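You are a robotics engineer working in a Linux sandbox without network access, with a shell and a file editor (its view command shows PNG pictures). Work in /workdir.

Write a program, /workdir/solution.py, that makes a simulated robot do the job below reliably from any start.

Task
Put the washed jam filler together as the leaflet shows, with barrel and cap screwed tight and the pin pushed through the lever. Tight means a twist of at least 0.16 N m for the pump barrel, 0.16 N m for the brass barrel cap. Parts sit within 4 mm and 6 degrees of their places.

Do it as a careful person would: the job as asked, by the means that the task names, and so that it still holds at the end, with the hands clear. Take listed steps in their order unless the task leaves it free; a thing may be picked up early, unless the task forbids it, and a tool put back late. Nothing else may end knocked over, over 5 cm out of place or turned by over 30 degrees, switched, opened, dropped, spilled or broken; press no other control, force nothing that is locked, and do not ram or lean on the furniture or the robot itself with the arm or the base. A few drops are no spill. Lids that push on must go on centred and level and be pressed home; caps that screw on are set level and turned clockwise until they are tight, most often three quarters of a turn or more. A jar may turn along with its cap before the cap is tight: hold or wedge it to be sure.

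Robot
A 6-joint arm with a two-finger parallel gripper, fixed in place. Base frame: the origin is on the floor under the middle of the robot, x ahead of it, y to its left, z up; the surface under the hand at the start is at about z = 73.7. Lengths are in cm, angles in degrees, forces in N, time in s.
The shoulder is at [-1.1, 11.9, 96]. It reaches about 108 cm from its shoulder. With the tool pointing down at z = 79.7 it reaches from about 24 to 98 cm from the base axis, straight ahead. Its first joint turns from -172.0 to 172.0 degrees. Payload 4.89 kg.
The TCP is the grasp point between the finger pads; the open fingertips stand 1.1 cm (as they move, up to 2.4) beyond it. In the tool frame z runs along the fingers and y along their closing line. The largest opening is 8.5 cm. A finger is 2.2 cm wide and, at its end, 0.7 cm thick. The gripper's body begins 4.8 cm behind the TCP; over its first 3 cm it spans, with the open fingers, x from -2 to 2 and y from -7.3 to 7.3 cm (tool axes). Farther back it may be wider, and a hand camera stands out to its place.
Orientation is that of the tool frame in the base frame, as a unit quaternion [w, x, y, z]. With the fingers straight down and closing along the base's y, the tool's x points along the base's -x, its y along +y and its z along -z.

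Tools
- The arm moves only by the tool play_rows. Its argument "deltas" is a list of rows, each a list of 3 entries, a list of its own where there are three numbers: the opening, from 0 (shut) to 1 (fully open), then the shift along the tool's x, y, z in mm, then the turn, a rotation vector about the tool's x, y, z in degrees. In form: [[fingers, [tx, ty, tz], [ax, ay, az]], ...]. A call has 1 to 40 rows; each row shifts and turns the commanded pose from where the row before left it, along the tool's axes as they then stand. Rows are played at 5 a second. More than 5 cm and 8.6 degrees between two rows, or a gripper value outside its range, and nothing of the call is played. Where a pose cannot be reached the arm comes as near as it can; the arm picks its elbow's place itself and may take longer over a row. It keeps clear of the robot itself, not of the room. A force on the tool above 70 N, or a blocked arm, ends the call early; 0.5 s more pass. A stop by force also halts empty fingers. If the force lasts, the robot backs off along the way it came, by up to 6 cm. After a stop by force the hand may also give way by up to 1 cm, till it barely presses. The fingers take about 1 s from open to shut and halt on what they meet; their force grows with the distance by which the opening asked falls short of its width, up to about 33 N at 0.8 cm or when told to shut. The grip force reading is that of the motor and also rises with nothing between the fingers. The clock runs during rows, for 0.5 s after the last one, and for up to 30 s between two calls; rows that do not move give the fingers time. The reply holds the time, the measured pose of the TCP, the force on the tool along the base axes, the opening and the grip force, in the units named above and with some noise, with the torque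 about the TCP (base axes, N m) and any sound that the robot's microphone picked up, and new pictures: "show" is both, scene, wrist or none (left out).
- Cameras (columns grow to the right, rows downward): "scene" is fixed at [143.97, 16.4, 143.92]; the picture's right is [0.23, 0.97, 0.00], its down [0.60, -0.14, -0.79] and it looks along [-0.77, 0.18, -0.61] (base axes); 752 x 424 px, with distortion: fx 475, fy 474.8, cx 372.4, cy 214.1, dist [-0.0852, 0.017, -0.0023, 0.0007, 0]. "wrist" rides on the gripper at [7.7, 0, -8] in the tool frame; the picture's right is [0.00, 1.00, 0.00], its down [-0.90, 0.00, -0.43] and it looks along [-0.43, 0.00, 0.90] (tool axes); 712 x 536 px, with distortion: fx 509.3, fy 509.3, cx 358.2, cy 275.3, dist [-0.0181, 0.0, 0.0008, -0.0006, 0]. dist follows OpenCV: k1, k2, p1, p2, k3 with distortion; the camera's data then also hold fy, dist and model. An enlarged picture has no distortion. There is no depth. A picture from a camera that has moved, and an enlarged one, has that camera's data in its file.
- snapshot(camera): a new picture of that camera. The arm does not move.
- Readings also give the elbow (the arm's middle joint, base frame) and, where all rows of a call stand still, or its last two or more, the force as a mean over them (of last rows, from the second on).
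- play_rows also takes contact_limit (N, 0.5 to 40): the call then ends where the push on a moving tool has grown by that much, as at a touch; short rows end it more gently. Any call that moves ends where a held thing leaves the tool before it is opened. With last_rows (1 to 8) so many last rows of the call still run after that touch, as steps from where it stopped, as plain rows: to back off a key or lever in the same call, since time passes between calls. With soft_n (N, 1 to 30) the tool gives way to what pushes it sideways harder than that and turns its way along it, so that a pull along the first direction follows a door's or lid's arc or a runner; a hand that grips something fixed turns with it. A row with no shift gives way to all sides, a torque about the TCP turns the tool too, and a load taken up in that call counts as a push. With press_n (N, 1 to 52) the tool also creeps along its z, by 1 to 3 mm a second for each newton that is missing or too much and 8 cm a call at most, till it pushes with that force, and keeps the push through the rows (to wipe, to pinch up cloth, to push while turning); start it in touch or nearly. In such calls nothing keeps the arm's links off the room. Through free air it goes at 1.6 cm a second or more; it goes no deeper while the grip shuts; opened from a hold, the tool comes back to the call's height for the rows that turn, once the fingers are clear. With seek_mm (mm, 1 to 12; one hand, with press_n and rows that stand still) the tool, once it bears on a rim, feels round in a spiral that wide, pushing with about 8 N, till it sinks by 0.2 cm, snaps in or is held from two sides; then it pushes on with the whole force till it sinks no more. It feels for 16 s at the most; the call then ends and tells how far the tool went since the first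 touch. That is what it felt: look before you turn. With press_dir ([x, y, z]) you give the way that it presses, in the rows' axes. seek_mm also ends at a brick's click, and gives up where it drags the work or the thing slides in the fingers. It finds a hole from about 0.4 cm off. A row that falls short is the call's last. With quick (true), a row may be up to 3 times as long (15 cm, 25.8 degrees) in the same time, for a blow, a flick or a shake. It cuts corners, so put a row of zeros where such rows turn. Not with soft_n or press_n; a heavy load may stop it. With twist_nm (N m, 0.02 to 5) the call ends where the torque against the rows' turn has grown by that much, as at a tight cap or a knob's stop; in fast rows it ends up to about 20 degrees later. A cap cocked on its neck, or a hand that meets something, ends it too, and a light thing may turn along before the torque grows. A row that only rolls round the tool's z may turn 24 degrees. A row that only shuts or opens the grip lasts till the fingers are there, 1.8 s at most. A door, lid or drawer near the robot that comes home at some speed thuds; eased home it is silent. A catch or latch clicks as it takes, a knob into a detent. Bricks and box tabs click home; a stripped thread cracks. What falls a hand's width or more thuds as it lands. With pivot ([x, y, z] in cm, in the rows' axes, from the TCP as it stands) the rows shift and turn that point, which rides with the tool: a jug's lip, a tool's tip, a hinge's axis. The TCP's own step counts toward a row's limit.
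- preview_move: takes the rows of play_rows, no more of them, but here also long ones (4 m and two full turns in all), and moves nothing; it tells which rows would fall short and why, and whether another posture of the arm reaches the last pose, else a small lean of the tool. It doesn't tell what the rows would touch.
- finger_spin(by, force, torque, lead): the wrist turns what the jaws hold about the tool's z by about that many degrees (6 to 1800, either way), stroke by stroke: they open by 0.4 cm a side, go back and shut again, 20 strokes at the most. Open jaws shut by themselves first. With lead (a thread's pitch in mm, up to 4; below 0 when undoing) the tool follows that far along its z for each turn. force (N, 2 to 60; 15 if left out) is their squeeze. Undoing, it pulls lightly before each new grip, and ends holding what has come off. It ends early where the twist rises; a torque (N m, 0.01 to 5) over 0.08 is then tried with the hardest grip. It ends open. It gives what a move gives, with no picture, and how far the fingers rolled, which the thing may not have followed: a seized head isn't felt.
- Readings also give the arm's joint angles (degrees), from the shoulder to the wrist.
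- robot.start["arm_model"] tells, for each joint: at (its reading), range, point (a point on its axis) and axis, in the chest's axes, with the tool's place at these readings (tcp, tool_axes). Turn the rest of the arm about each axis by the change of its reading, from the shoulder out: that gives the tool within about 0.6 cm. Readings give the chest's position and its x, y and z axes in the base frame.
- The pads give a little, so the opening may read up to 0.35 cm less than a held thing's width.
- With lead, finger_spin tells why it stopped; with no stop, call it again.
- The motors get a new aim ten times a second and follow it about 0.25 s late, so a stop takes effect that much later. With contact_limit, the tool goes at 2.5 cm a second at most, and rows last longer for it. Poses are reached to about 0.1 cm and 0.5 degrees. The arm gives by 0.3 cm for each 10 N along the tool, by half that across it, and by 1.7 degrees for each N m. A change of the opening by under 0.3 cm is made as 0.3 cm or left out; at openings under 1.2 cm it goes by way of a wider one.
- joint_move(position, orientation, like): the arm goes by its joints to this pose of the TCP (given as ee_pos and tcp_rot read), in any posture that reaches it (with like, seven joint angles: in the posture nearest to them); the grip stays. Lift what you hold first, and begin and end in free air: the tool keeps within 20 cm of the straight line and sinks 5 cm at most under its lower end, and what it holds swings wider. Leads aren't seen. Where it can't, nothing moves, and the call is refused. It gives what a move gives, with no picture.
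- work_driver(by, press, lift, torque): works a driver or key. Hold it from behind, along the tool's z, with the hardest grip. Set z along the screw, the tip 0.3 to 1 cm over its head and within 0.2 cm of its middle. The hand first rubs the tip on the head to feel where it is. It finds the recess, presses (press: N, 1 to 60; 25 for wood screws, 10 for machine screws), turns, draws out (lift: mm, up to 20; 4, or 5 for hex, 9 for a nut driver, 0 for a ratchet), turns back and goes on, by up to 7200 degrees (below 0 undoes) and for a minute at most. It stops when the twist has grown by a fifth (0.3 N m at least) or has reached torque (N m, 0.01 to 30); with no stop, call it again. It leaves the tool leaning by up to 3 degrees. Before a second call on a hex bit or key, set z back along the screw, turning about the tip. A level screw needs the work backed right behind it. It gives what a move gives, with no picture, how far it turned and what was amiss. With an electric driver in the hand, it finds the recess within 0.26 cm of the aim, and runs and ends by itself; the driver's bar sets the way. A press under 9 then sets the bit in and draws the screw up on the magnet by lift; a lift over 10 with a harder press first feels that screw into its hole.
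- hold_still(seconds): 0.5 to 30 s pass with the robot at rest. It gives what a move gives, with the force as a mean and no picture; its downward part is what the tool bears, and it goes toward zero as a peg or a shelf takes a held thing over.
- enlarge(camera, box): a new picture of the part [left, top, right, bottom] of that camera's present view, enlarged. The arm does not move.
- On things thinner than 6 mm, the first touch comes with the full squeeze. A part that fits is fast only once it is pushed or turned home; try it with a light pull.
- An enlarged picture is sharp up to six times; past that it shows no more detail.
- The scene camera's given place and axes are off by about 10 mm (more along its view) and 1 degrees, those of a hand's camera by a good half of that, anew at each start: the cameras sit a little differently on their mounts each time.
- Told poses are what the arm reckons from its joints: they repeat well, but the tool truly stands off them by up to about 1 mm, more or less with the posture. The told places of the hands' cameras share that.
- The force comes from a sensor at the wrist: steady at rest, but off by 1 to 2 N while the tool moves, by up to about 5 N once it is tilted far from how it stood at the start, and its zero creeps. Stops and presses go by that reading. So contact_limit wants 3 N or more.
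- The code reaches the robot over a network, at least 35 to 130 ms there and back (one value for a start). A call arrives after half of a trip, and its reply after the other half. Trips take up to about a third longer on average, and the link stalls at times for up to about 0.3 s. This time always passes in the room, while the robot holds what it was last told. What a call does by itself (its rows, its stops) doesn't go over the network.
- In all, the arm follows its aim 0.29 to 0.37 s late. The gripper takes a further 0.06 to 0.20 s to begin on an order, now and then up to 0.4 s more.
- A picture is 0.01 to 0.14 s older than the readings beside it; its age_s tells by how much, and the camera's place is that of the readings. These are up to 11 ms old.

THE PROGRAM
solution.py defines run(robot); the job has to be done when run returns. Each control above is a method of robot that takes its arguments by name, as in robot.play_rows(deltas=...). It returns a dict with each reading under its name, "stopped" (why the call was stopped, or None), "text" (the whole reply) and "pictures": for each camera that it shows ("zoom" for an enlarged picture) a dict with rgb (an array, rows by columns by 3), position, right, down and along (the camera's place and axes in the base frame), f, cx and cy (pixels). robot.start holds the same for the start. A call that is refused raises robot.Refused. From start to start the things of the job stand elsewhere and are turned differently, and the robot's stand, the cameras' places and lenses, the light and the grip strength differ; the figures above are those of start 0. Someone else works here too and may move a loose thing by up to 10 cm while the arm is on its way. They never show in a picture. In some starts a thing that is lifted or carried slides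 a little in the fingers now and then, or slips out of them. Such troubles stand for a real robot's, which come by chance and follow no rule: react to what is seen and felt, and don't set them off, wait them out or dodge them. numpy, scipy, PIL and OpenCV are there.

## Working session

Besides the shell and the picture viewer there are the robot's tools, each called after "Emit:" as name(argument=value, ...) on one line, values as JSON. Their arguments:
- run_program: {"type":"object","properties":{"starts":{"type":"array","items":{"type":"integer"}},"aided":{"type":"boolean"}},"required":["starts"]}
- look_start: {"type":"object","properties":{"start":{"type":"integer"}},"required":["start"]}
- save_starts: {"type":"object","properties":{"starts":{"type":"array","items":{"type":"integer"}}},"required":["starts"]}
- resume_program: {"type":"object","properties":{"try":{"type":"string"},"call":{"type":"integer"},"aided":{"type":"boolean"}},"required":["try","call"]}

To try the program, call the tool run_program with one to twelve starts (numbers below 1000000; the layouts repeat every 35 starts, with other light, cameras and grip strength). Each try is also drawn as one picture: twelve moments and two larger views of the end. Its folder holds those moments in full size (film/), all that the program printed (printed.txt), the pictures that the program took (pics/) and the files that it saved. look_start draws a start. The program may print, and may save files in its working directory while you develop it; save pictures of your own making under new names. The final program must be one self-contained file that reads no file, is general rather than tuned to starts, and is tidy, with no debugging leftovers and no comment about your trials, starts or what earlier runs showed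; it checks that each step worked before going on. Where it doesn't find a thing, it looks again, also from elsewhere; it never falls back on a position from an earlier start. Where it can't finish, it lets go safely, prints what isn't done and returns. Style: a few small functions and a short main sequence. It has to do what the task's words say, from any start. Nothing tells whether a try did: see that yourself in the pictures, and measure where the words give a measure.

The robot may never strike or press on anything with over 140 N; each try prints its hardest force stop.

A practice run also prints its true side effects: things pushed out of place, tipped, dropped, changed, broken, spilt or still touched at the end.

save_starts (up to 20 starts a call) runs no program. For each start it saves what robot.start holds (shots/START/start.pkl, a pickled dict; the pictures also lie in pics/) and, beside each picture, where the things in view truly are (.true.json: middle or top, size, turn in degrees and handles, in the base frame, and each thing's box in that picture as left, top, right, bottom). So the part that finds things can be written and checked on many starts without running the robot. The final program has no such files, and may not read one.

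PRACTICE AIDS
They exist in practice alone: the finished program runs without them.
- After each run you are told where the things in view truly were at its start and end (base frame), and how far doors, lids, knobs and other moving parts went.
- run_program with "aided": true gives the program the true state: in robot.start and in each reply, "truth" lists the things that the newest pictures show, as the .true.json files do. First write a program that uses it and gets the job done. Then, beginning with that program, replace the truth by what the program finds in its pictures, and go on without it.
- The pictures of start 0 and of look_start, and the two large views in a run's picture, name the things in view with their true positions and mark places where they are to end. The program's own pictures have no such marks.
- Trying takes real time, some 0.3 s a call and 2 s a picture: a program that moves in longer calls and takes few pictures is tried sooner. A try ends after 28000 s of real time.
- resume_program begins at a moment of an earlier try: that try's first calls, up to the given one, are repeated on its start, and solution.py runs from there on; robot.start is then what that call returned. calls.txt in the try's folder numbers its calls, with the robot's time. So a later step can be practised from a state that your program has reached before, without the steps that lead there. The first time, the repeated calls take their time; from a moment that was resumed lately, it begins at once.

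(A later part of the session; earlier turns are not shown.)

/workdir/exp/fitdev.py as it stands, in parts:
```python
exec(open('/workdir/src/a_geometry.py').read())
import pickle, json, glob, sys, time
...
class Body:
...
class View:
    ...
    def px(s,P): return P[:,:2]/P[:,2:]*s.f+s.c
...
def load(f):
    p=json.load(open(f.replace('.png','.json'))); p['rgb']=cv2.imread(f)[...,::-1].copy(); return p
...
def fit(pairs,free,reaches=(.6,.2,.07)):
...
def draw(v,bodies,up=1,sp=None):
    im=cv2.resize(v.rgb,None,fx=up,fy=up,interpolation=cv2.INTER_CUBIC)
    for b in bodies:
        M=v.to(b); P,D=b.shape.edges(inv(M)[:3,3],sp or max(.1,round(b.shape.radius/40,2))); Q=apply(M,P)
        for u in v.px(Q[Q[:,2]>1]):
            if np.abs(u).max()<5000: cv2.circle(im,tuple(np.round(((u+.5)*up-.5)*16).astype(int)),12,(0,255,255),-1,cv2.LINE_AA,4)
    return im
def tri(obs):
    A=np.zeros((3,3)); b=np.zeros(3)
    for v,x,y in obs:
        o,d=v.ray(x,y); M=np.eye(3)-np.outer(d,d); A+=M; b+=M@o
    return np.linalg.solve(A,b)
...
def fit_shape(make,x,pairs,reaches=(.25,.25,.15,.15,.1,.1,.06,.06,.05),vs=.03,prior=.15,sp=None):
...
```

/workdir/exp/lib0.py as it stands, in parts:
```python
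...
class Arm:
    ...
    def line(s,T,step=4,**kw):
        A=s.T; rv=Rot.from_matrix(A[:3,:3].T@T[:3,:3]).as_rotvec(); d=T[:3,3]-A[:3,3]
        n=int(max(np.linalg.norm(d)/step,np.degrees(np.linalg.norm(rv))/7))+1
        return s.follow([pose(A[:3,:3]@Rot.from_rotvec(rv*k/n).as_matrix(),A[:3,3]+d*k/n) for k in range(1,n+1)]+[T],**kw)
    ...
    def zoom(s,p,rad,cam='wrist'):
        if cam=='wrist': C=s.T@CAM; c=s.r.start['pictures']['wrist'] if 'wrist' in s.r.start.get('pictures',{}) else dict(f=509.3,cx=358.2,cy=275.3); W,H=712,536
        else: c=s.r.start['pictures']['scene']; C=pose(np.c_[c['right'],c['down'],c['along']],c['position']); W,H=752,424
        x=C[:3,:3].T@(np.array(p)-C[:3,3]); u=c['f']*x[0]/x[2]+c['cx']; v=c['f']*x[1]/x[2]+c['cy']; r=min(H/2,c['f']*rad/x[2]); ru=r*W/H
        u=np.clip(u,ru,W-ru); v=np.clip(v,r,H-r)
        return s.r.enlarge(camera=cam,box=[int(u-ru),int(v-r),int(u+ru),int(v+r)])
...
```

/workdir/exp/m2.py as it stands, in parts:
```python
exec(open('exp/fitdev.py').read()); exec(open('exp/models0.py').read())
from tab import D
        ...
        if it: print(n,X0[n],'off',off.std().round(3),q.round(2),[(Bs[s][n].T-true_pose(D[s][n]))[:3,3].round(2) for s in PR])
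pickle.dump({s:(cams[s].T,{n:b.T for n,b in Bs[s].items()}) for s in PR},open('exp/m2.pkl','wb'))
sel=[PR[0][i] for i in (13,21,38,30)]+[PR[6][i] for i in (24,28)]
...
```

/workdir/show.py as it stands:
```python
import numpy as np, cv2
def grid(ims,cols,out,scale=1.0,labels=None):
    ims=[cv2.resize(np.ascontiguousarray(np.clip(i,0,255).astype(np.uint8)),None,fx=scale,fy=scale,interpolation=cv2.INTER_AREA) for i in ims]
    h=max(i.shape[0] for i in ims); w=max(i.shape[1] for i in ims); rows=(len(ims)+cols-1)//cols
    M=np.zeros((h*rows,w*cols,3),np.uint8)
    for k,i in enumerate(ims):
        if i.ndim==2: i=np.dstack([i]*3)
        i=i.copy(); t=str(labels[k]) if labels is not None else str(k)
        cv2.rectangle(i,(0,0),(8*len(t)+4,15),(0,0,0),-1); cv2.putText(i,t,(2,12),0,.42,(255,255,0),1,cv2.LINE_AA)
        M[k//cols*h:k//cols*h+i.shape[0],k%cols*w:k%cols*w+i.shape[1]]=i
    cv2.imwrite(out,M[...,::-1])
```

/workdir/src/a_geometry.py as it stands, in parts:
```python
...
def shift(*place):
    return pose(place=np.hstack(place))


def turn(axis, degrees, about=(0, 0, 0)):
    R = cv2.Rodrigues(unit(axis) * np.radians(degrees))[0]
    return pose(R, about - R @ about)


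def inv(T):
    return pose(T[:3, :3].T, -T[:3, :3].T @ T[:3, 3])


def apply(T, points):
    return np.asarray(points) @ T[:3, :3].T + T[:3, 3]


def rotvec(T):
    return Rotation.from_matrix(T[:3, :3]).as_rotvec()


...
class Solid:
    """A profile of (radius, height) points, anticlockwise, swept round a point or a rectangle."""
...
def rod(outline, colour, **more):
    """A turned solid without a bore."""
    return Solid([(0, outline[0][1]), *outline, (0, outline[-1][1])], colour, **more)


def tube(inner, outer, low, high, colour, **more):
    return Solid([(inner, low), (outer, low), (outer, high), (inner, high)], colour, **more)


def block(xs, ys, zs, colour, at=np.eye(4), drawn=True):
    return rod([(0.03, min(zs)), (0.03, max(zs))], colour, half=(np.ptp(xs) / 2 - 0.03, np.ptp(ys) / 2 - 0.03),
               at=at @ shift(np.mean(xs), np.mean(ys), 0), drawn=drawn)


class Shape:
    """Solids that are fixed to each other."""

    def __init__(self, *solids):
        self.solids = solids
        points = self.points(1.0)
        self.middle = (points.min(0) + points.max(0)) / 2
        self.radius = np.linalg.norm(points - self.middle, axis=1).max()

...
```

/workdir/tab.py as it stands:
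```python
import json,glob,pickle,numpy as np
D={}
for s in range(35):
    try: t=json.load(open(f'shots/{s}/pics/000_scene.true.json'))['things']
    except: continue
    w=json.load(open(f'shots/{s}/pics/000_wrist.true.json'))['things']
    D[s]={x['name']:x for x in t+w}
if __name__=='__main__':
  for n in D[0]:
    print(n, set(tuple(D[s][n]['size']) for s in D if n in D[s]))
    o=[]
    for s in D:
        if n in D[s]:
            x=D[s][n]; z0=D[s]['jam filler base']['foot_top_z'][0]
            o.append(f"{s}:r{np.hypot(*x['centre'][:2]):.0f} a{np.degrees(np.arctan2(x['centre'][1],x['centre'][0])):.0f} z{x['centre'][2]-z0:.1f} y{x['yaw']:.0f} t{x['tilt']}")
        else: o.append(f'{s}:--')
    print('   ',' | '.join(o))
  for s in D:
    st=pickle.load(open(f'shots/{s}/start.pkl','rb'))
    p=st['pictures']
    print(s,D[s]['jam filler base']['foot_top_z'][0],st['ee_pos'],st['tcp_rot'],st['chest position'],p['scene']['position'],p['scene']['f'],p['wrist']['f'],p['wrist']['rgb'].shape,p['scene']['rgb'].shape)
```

View /workdir/v/a.png

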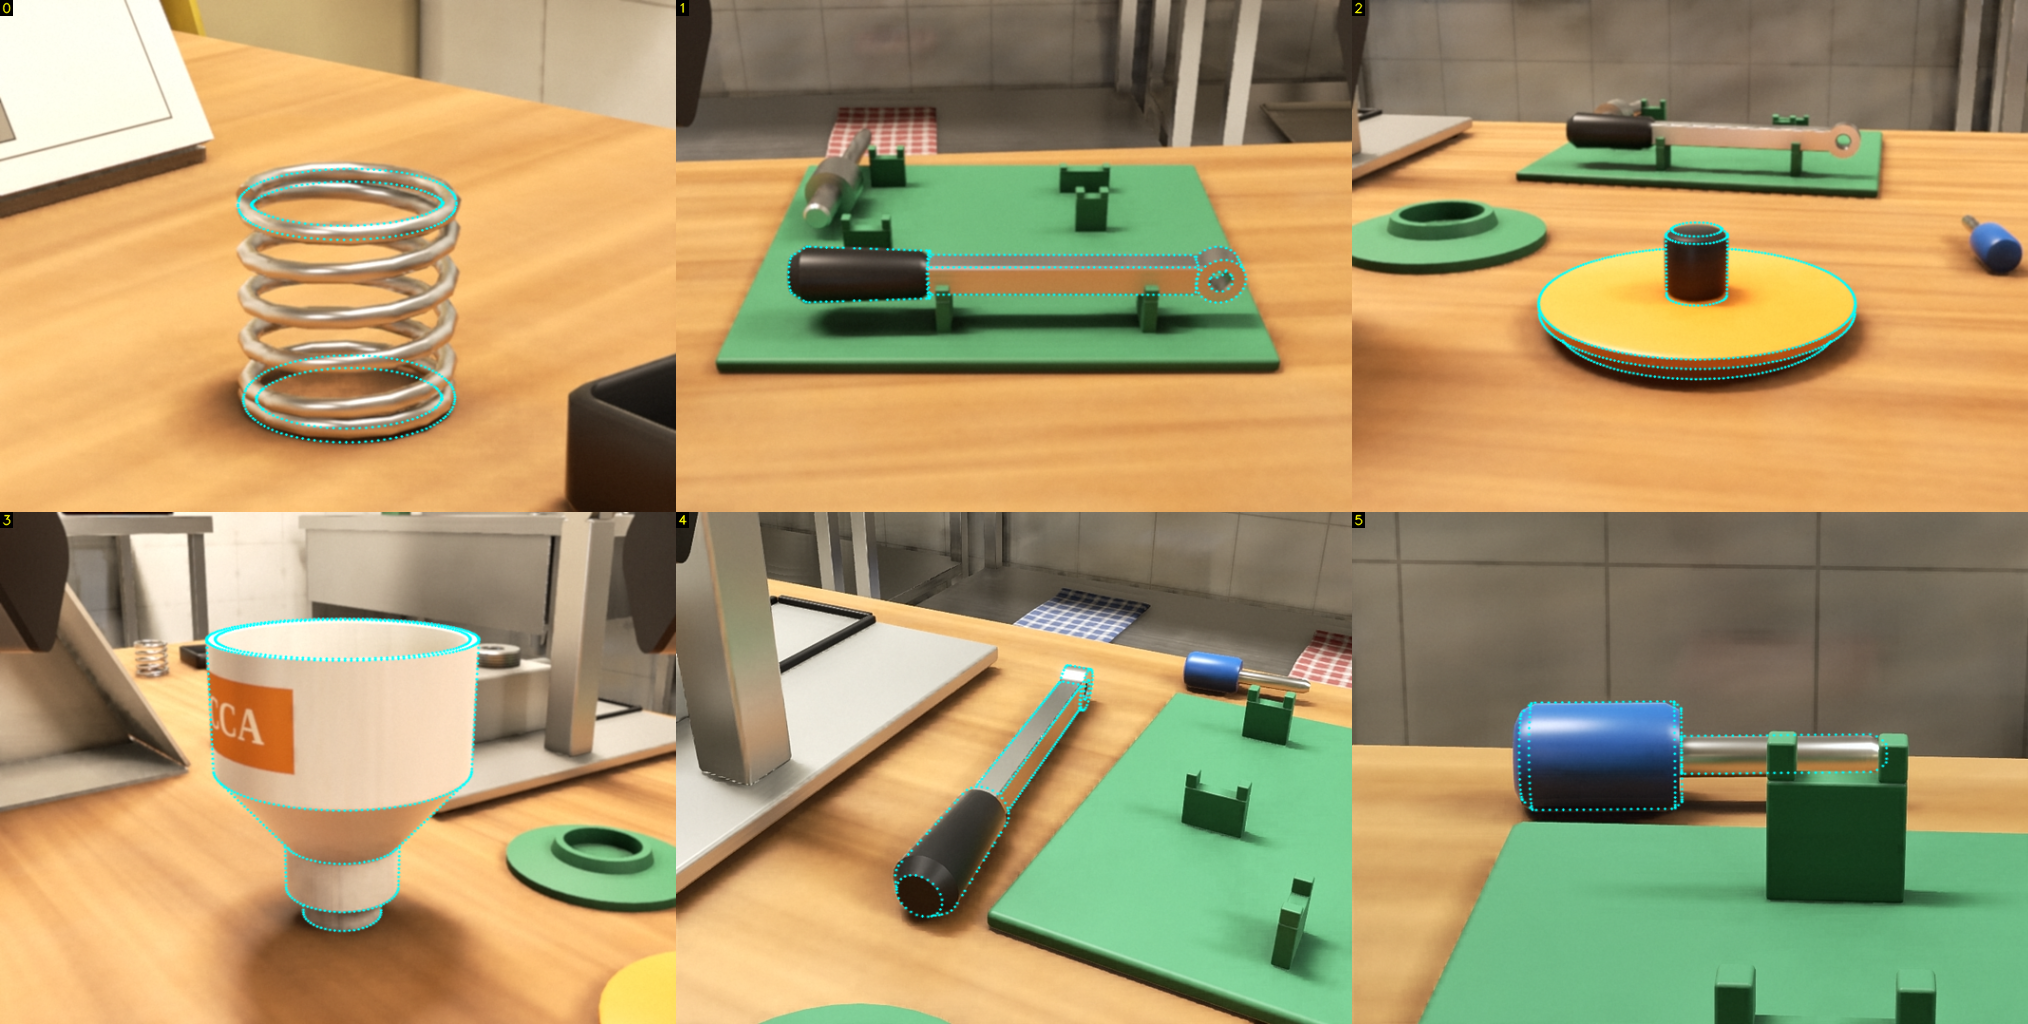

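```bash
cd /workdir; cat > exp/m3.py <<'E'
exec(open('exp/fitdev.py').read()); exec(open('exp/models0.py').read())
np.set_printoptions(precision=2,suppress=True,linewidth=150)
cam=Body(None,pickle.load(open('exp/m2.pkl','rb'))[0][0],[.05]*3+[.1]*3)
V={k:View(load(f'runs/004_start0/pics/0{k}_zoom.png'),cam) for k in (22,25,29,34,40,46)}
O={22:(0,0),25:(640,0),29:(1280,0),34:(0,485),40:(640,485),46:(1280,485)}
Bf=shift(72.3,34.6,73.7)@turn(Z,127)
def t(name,*o): print(name,apply(inv(Bf),tri([(V[k],(x-O[k][0])/.9,(y-O[k][1])/.9) for k,x,y in o])))
t('boss',(22,306,187),(25,997,221),(29,1601,265),(34,306,692))
t('socket',(22,98,186),(29,1803,265),(40,1154,628))
t('blk1',(22,36,117),(29,1843,309)); t('blk2',(22,381,118),(29,1533,306),(25,1054,273)); t('blk3',(22,379,233),(29,1531,200),(25,935,272))
t('pl1',(22,70,311),(29,1874,24)); t('pl2',(22,560,313),(29,1311,28));t('pl3',(22,598,32),(29,1350,312))
t('fr1',(22,433,88),(29,1485,271),(25,1046,284));t('fr2',(22,575,203),(29,1330,163),(25,935,400))
t('port',(22,432,168),(29,1484,243),(25,993,305),(34,434,645))
t('hole+',(25,800,302),(40,867,859),(46,1478,940))
t('postfoot',(25,868,155),(40,904,556));t('postfoot2',(25,826,153),(40,867,535))
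def ortho(v,F,xs,ys,res=40):
    x,y=np.meshgrid(np.arange(*xs,1/res),np.arange(*ys,1/res)[::-1]); P=np.c_[x.ravel(),y.ravel(),0*x.ravel()]
    m=v.px(apply(inv(v.told@v.cam.T)@F,P)).reshape(*x.shape,2).astype(np.float32); im=cv2.remap(v.rgb,m,None,cv2.INTER_LINEAR); o=im.copy()
    for a in range(xs[0],xs[1]): cv2.line(o,(int((a-xs[0])*res),0),(int((a-xs[0])*res),5000),(255,255,255)); cv2.putText(im,str(a),(int((a-xs[0])*res),30),0,.4,(0,0,255))
    for a in range(ys[0],ys[1]): cv2.line(o,(0,int((ys[1]-a)*res)),(5000,int((ys[1]-a)*res)),(255,255,255)); cv2.putText(im,str(a),(0,int((ys[1]-a)*res)),0,.4,(0,0,255))
    return im*.75+o*.25
A=pickle.load(open('runs/006_start0/close.pkl','rb'))
Rf=shift(94.8,18.6,73.7)@turn(Z,125)
grid([ortho(View(A[i][1],cam),Rf@shift(0,0,z),(-12,12),(-12,12),27) for i,z in ((22,.5),(21,.5),(21,2.5))],3,'v/a.png')
E
python3 exp/m3.py; grep -ho '{"name": "green[^}]*}' shots/*/pics/*.true.json | head -4
```

```text
boss [1.96 0.33 7.12]
socket [2.03 9.81 7.2 ]
blk1 [ 4.98 12.4   6.17]
blk2 [ 4.86 -3.07  5.77]
blk3 [-0.9  -3.05  5.79]
pl1 [-7.98 13.73  0.91]
pl2 [ -7.97 -13.77   0.92]
pl3 [  7.77 -13.76   1.07]
fr1 [ 5.03 -5.93  1.44]
fr2 [ -1.14 -13.66   1.29]
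port [ 1.95 -5.53  4.65]
hole+ [-5.52  1.49 17.16]
postfoot [-4.51  1.45  1.31]
postfoot2 [-6.66  1.57  1.56]
{"name": "green drying rack", "centre": [59.5, -17.3, 76.0], "size": [20.0, 17.0, 2.7], "yaw": -97.0, "tilt": 0, "foot_top_z": [74.7, 77.3], "box": [288, 158, 357, 204]}
{"name": "green drying rack", "centre": [59.5, -17.3, 76.0], "size": [20.0, 17.0, 2.7], "yaw": -97.0, "tilt": 0, "foot_top_z": [74.7, 77.3], "box": [422, 234, 670, 401]}
{"name": "green hopper stand", "centre": [52.4, 22.3, 73.7], "size": [9.0, 9.0, 1.4], "yaw": 115.0, "tilt": 0, "foot_top_z": [73.0, 74.4], "box": [391, 182, 418, 203]}
{"name": "green hopper stand", "centre": [52.4, 22.3, 73.7], "size": [9.0, 9.0, 1.4], "yaw": 115.0, "tilt": 0, "foot_top_z": [73.0, 74.4]}
```

View /workdir/v/a.png

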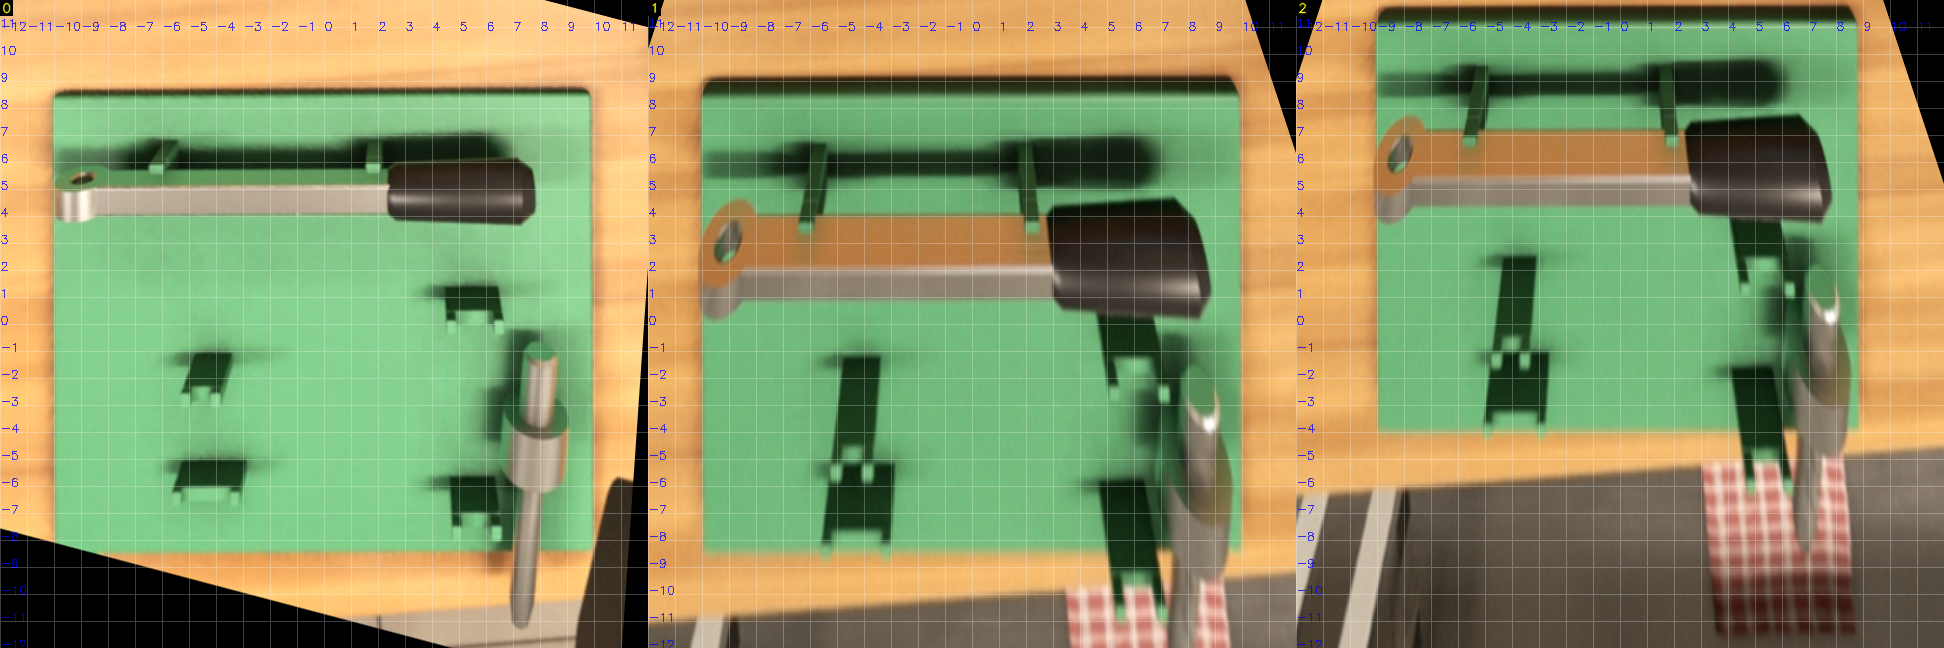

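```bash
cd /workdir; cat > exp/m4.py <<'E'
exec(open('exp/fitdev.py').read()); exec(open('exp/models0.py').read())
from tab import D
np.set_printoptions(precision=3,suppress=True,linewidth=150)
P=dict(px0=-10,px1=6,py0=-14.15,py1=13.45,pz=1.0,bx=3,by0=-3.45,by1=12.1,bz=6,br=2.03,bi=.85,bt=7.1,sy=9.5,si=1.85,so=2.45,st=7.25,fy=-10.15,fa=2.92,fb=3.72,fw=.3,fz=1.35,nz=3.5,ni=.65,no=1.2,ny=5.9,ox=-7.5,oa=1.1,ob=1.12,oz=15.9,hz=17.15,hi=.35,ho=1.15,c0=.6,c1=1.12)
def base(*x):
    p=type('P',(),dict(zip(P,x))); h=shift(p.ox,0,p.hz)@turn(X,90)
    return Shape(block((p.px0,p.px1),(p.py0,p.py1),(0,p.pz),'steel'),block((-p.bx,p.bx),(p.by0,p.by1),(p.pz,p.bz),'steel'),tube(p.bi,p.br,p.bz,p.bt,'steel'),tube(p.si,p.so,p.bz,p.st,'steel',at=shift(0,p.sy,0)),
      tube(.04,.04+p.fw,p.pz,p.fz,'black',half=(p.fa,p.fb),at=shift(0,p.fy,0)),tube(p.ni,p.no,-p.by0,p.ny,'steel',at=shift(0,0,p.nz)@turn(X,90)),
      block((p.ox-p.oa,p.ox+p.oa),(-p.ob,p.ob),(p.pz,p.oz),'steel'),tube(p.hi,p.ho,p.c0,p.c1,'steel',at=h),tube(p.hi,p.ho,-p.c1,-p.c0,'steel',at=h))
x=list(P.values())
cam=Body(None,pickle.load(open('exp/m2.pkl','rb'))[0][0],[.05]*3+[.1]*3); cam5=Body(None,np.eye(4),[.6]*3+[.7]*3)
def tb(s): t=D[s]['jam filler base']; return Body(base(*x),shift(t['centre'][:2],t['foot_top_z'][0])@turn(Z,t['yaw'])@shift(2,.35,0),[.1,.1,.05,.1,.1,.5])
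b0,b5=tb(0),tb(5)
p0=[(b0,View(load(f'runs/004_start0/pics/0{k}_zoom.png'),cam)) for k in (22,25,29,34,40,46)]+[(b0,View(load(f),cam)) for f in sorted(glob.glob('runs/005_start0/pics/*zoom.png'))]
p5=[(b5,View(load(f),cam5)) for f in sorted(glob.glob('runs/005_start5/pics/*zoom.png'))]
fit(p0,[b0,cam],(.4,.2)); fit(p5,[cam5],(1.5,.8,.4)); fit(p5,[cam5,b5],(.4,.2))
for it in range(2):
    x,off,q=fit_shape(base,x,p0+p5,(.2,.15,.1) if it==0 else (.1,.07,.05),sp=.25)
    fit(p0,[b0,cam],(.15,.08)); fit(p5,[cam5,b5],(.15,.08)); print(off.std(),q)
print({k:round(float(v),3) for k,v in zip(P,x)})
for c in (cam,cam5): print(c.T[:3,3],np.degrees(rotvec(c.T)))
for b in (b0,b5): print((b.T-b.prior)[:3,3])
pickle.dump((cam.T,cam5.T),open('exp/m4.pkl','wb'))
grid([draw(v,[b],sp=.2)[::-1,::-1] for b,v in [p0[7],p0[8],p5[2],p5[4],p5[8],p5[9]]],3,'v/a.png',.95)
E
time python3 exp/m4.py
```

```text
0.03586536180385831 0.6014939447044214
0.023144012327430206 0.5272697915536698
{'px0': -9.978, 'px1': 5.963, 'py0': -14.126, 'py1': 13.483, 'pz': 1.038, 'bx': 2.946, 'by0': -3.461, 'by1': 12.323, 'bz': 5.863, 'br': 1.953, 'bi': 0.874, 'bt': 7.015, 'sy': 9.537, 'si': 1.894, 'so': 2.395, 'st': 7.357, 'fy': -10.164, 'fa': 2.911, 'fb': 3.708, 'fw': 0.343, 'fz': 1.376, 'nz': 3.377, 'ni': 0.616, 'no': 1.264, 'ny': 5.881, 'ox': -7.521, 'oa': 1.129, 'ob': 1.132, 'oz': 16.04, 'hz': 17.13, 'hi': 0.394, 'ho': 1.186, 'c0': 0.546, 'c1': 1.156}
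[ 0.103  0.713 -0.458] [ 0.091  0.251 -0.13 ]
[-0.205  0.272 -0.497] [ 0.142  0.129 -0.13 ]
[0.052 0.015 0.041]
[0.059 0.056 0.047]
real	1m1.896s
user	1m17.705s
sys	0m0.370s
```

View /workdir/v/a.png

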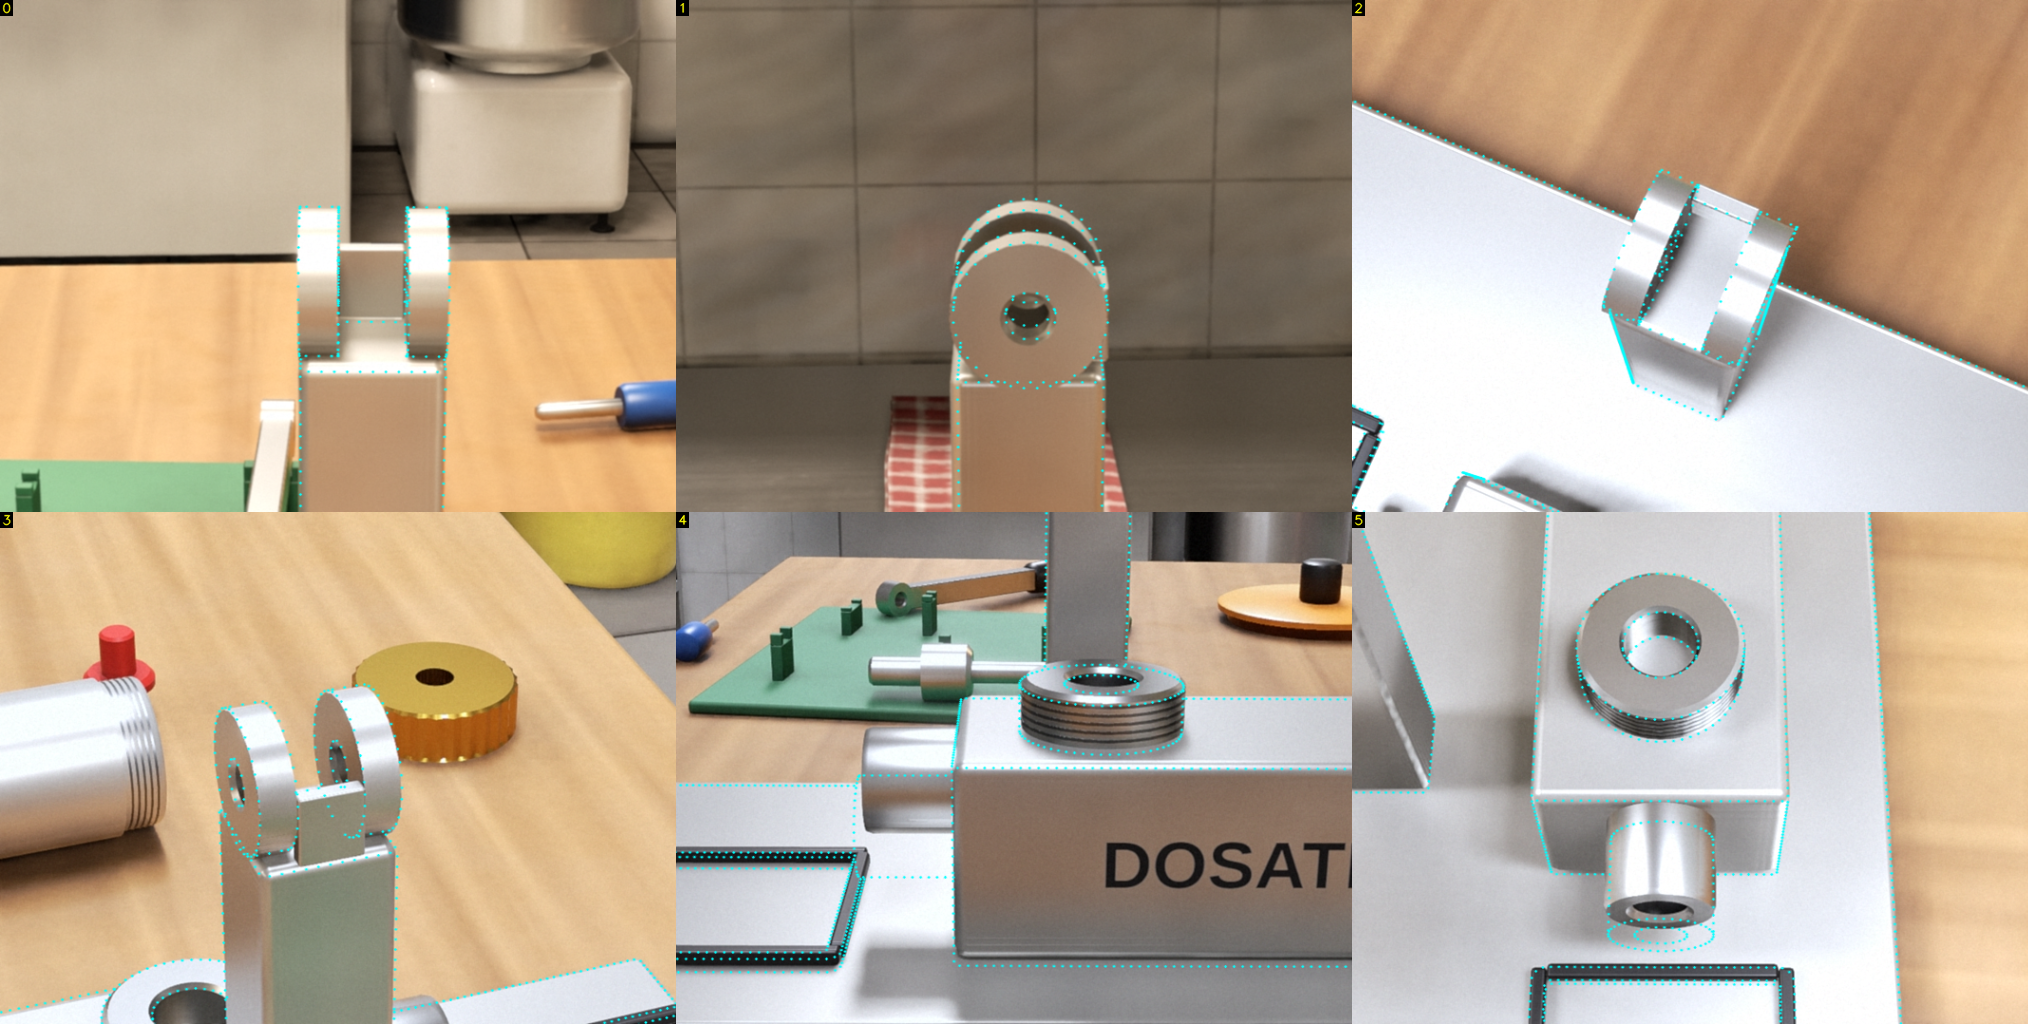

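```bash
cd /workdir; python3 - <<'E'
s=open('src/a_geometry.py').read()
i=s.index('def block('); j=s.index('class Shape')
s=s[:i]+'''def block(xs, ys, zs, colour, bevel=0.0, at=np.eye(4), drawn=True):
    r, low, high = bevel or 0.03, min(zs), max(zs)
    arc = [(r * np.cos(a), r - r * np.sin(a)) for a in np.radians([90, 60, 30, 0])] if bevel else [(r, 0)]
    return rod([(a, low + b) for a, b in arc] + [(a, high - b) for a, b in arc[::-1]], colour, drawn=drawn,
               half=(np.ptp(xs) / 2 - r, np.ptp(ys) / 2 - r), at=at @ shift(np.mean(xs), np.mean(ys), 0))


'''+s[j:]
open('src/a_geometry.py','w').write(s)
s=open('exp/m4.py').read()
i=s.index('P=dict'); j=s.index('x=list(P')
s=s[:i]+'''P=dict(px0=-10,px1=6,py0=-14.15,py1=13.5,pz=1.0,bx=3,by0=-3.5,by1=12.4,bz=5.9,br=2.0,bi=.85,bt=7.0,bc=.1,sy=9.5,si=1.85,so=2.4,st=7.35,fy=-10.15,fa=2.92,fb=3.72,fw=.3,fz=1.35,nz=4.55,ni=.75,no=1.25,ny=5.75,ox=-7.5,oa=1.15,ob=1.15,oz=16.0,hz=17.12,hi=.42,ho=1.2,c0=.55,c1=1.15,ez=16.95,ex=-7.5,wx=-8.5,wz=17.4)
def base(*x):
    p=type('P',(),dict(zip(P,x))); h=shift(p.ox,0,p.hz)@turn(X,90); e=shift(p.ex,0,p.ez)@turn(X,90)
    return Shape(block((p.px0,p.px1),(p.py0,p.py1),(0,p.pz),'steel',.15),block((-p.bx,p.bx),(p.by0,p.by1),(p.pz,p.bz),'steel',.15),Solid([(p.bi,p.bz),(p.br,p.bz),(p.br,p.bt-p.bc),(p.br-p.bc,p.bt),(p.bi,p.bt)],'steel'),tube(p.si,p.so,p.bz,p.st,'steel',at=shift(0,p.sy,0)),
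      tube(.04,.04+p.fw,p.pz,p.fz,'black',half=(p.fa,p.fb),at=shift(0,p.fy,0)),tube(p.ni,p.no,-p.by0,p.ny,'steel',at=shift(0,0,p.nz)@turn(X,90)),
      block((p.ox-p.oa,p.ox+p.oa),(-p.ob,p.ob),(p.pz,p.oz),'steel',.15),rod([(p.ho,p.c0),(p.ho,p.c1)],'steel',at=h),rod([(p.ho,-p.c1),(p.ho,-p.c0)],'steel',at=h),
      rod([(p.hi,p.c1-.2),(p.hi,p.c1)],'steel',at=e),rod([(p.hi,-p.c1),(p.hi,.2-p.c1)],'steel',at=e),block((-8.7,p.wx),(-.55,.55),(16,p.wz),'steel'))
'''+s[j:]
s=s.replace("p0[7],p0[8],p5[2],p5[4],p5[8],p5[9]","p0[8],p5[3],p5[7],p5[13],p5[8],p5[9]")
open('exp/m4.py','w').write(s)
E
time python3 exp/m4.py
```

```text
0.026270911537454054 0.624048494555686
0.02281895019073845 0.5655085809325316
{'px0': -10.036, 'px1': 5.966, 'py0': -14.178, 'py1': 13.536, 'pz': 0.972, 'bx': 2.972, 'by0': -3.449, 'by1': 12.481, 'bz': 5.78, 'br': 1.945, 'bi': 0.867, 'bt': 6.875, 'bc': -0.025, 'sy': 9.519, 'si': 1.896, 'so': 2.395, 'st': 7.227, 'fy': -10.112, 'fa': 2.896, 'fb': 3.695, 'fw': 0.336, 'fz': 1.32, 'nz': 4.409, 'ni': 0.786, 'no': 1.263, 'ny': 5.691, 'ox': -7.491, 'oa': 1.185, 'ob': 1.136, 'oz': 16.044, 'hz': 16.999, 'hi': 0.418, 'ho': 1.187, 'c0': 0.543, 'c1': 1.153, 'ez': 16.994, 'ex': -7.486, 'wx': -8.451, 'wz': 17.279}
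[ 0.082  0.716 -0.435] [ 0.08   0.293 -0.137]
[-0.259  0.295 -0.413] [ 0.209  0.239 -0.128]
[0.042 0.028 0.203]
[0.053 0.058 0.163]
real	1m39.724s
user	1m55.577s
sys	0m0.253s
```

View /workdir/v/a.png

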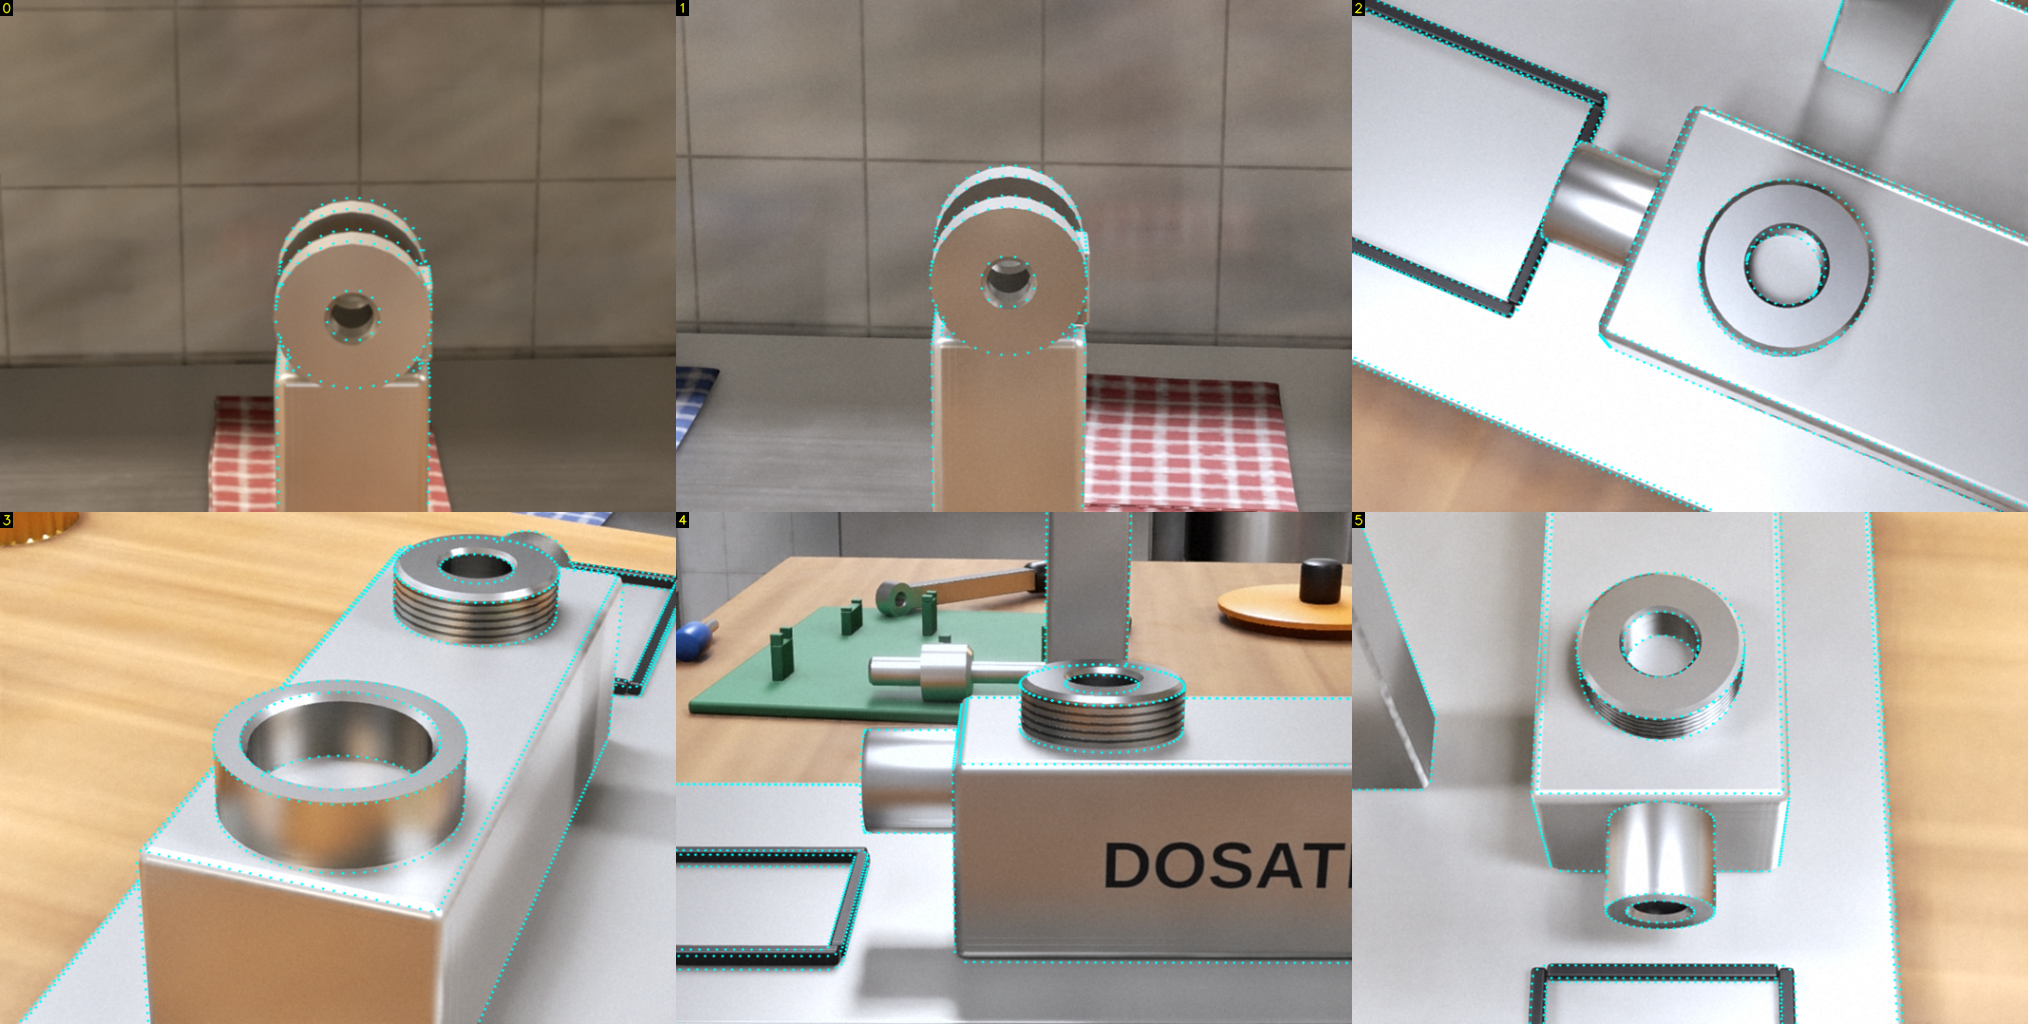

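```bash
cd /workdir; cat > exp/m5.py <<'E'
exec(open('exp/fitdev.py').read()); exec(open('exp/models0.py').read())
from tab import D
np.set_printoptions(precision=3,suppress=True,linewidth=150)
c0,c5=pickle.load(open('exp/m4.pkl','rb')); m2=pickle.load(open('exp/m2.pkl','rb'))
def pads(g,tip,w,th,L): return Shape(*[block((-w,w),(s*g/2,s*(g/2+th)),(tip-L,tip),'black') for s in (-1,1)])
ims=[]
for f,c,g in [('runs/003_start0/pics/007_wrist.png',c0,4.27),('runs/003_start0/pics/010_wrist.png',c0,0.0),('runs/003_start0/pics/013_wrist.png',c0,8.5),('shots/5/pics/000_wrist.png',c5,8.5),('shots/6/pics/000_wrist.png',m2[6][0],8.5),('runs/003_start0/pics/013_wrist.png',m2[0][0],8.5)]:
    v=View(load(f),Body(None,c,[1]*6)); tip=2.43-5.7+np.sqrt(32.5-(g/2-.55)**2)
    b=Body(pads(g,tip,1.1,.75,3.75),np.eye(4),[.1,.1,.1,.01,.01,.01],True)
    fit([(b,v)],[b],(.3,.1,.05)); print(g,tip,b.T[:3,3])
    x,off,q=fit_shape(lambda g,w,th,L:pads(g,tip,w,th,L),[g,1.1,.75,3.75],[(b,v)],(.08,.05,.04),vs=.001,prior=.05); print('   ',x,b.T[:3,3],q)
    ims.append(draw(v,[b],1)[280:])
grid(ims,2,'v/a.png',1.2)
ims=[]
for s in range(20):
    p=load(f'shots/{s}/pics/000_scene.png'); v=View(p,Body(None,np.eye(4),[1]*6)); t=D[s]['jam filler base']
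    x,y=np.meshgrid(np.arange(-90,90,.5)+t['centre'][0],np.arange(90,-90,-.5)+t['centre'][1]); Q=apply(inv(v.told),np.c_[x.ravel(),y.ravel(),0*x.ravel()+73.7])
    m=v.px(Q).reshape(*x.shape,2).astype(np.float32); im=cv2.remap(v.rgb,m,None,cv2.INTER_LINEAR)
    L=np.log(im+8.); a,b=L[...,0]-L[...,1],L[...,1]-L[...,2]
    w=((a>.13)&(a<.6)&(b>.25)&(b<.95)&(im[...,0]>100)).astype(np.uint8); w=cv2.morphologyEx(w,cv2.MORPH_OPEN,np.ones((5,5)))
    n,lab,st,_=cv2.connectedComponentsWithStats(w); k=1+np.argmax(st[1:,4]); pts=np.argwhere(lab==k)[:,::-1].astype(np.int32)
    h=cv2.convexHull(pts); r=cv2.minAreaRect(h); print(s,np.array(r[1])/2,np.percentile(a[lab==k],[2,50,98]),np.percentile(b[lab==k],[2,50,98]))
    cv2.polylines(im,[h],True,(0,0,255)); cv2.circle(im,(int(180-2*t['centre'][0]),int(180+2*t['centre'][1])),6,(255,0,0),-1); ims.append(im)
grid(ims,7,'v/b.png',.75)
E
python3 exp/m5.py
```

```text
4.27 2.2061094766266316 [-0.06  -0.018 -0.112]
    [4.322 1.092 0.692 3.715] [-0.1   -0.022 -0.074] 0.5354921373061478
0.0 2.404284095813321 [-0.086 -0.114 -0.071]
    [0.04  1.092 0.682 3.753] [-0.097 -0.139 -0.053] 0.3554181200969457
8.5 1.0670496884402882 [-0.092 -0.016 -0.109]
    [8.552 1.086 0.706 3.719] [-0.073 -0.02  -0.096] 0.5671069768251831
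8.5 1.0670496884402882 [-0.11  -0.013  0.055]
    [8.532 1.06  0.744 3.719] [-0.094 -0.012  0.059] 0.5546081380127577
8.5 1.0670496884402882 [-0.074  0.017 -0.033]
    [8.524 1.043 0.768 3.75 ] [-0.064  0.013 -0.024] 0.6355748067631852
8.5 1.0670496884402882 [-0.095  0.036 -0.063]
    [8.552 1.085 0.708 3.718] [-0.077  0.028 -0.049] 0.5675103991875549
0 [116.481  61.459] [0.205 0.265 0.416] [0.321 0.465 0.63 ]
1 [ 64.214 124.011] [0.183 0.253 0.365] [0.286 0.451 0.583]
2 [ 65.5 127.5] [0.205 0.252 0.385] [0.315 0.427 0.62 ]
3 [ 63.101 121.813] [0.175 0.26  0.381] [0.272 0.4   0.514]
4 [116.789  61.448] [0.198 0.255 0.412] [0.306 0.444 0.622]
5 [118.617  62.305] [0.169 0.224 0.341] [0.267 0.359 0.461]
6 [121.057  63.143] [0.165 0.21  0.349] [0.294 0.426 0.571]
7 [119.791  61.856] [0.188 0.246 0.419] [0.278 0.422 0.598]
8 [120.052  62.597] [0.139 0.198 0.356] [0.273 0.397 0.501]
9 [ 61.438 119.99 ] [0.164 0.209 0.285] [0.266 0.388 0.485]
10 [117.065  60.627] [0.249 0.329 0.438] [0.274 0.417 0.551]
11 [ 62.886 121.689] [0.218 0.283 0.393] [0.274 0.4   0.608]
12 [125.358  67.593] [0.216 0.292 0.392] [0.311 0.472 0.59 ]
13 [122.107  62.779] [0.181 0.238 0.379] [0.261 0.408 0.638]
14 [126.411  67.596] [0.169 0.233 0.36 ] [0.286 0.423 0.589]
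15 [141.382  66.066] [0.229 0.363 0.495] [0.266 0.55  0.66 ]
16 [127.018  66.787] [0.199 0.28  0.418] [0.307 0.495 0.606]
17 [121.351  62.383] [0.223 0.286 0.428] [0.288 0.43  0.612]
18 [122.335  63.267] [0.187 0.247 0.379] [0.267 0.411 0.586]
19 [117.357  62.04 ] [0.152 0.236 0.334] [0.282 0.391 0.526]
```

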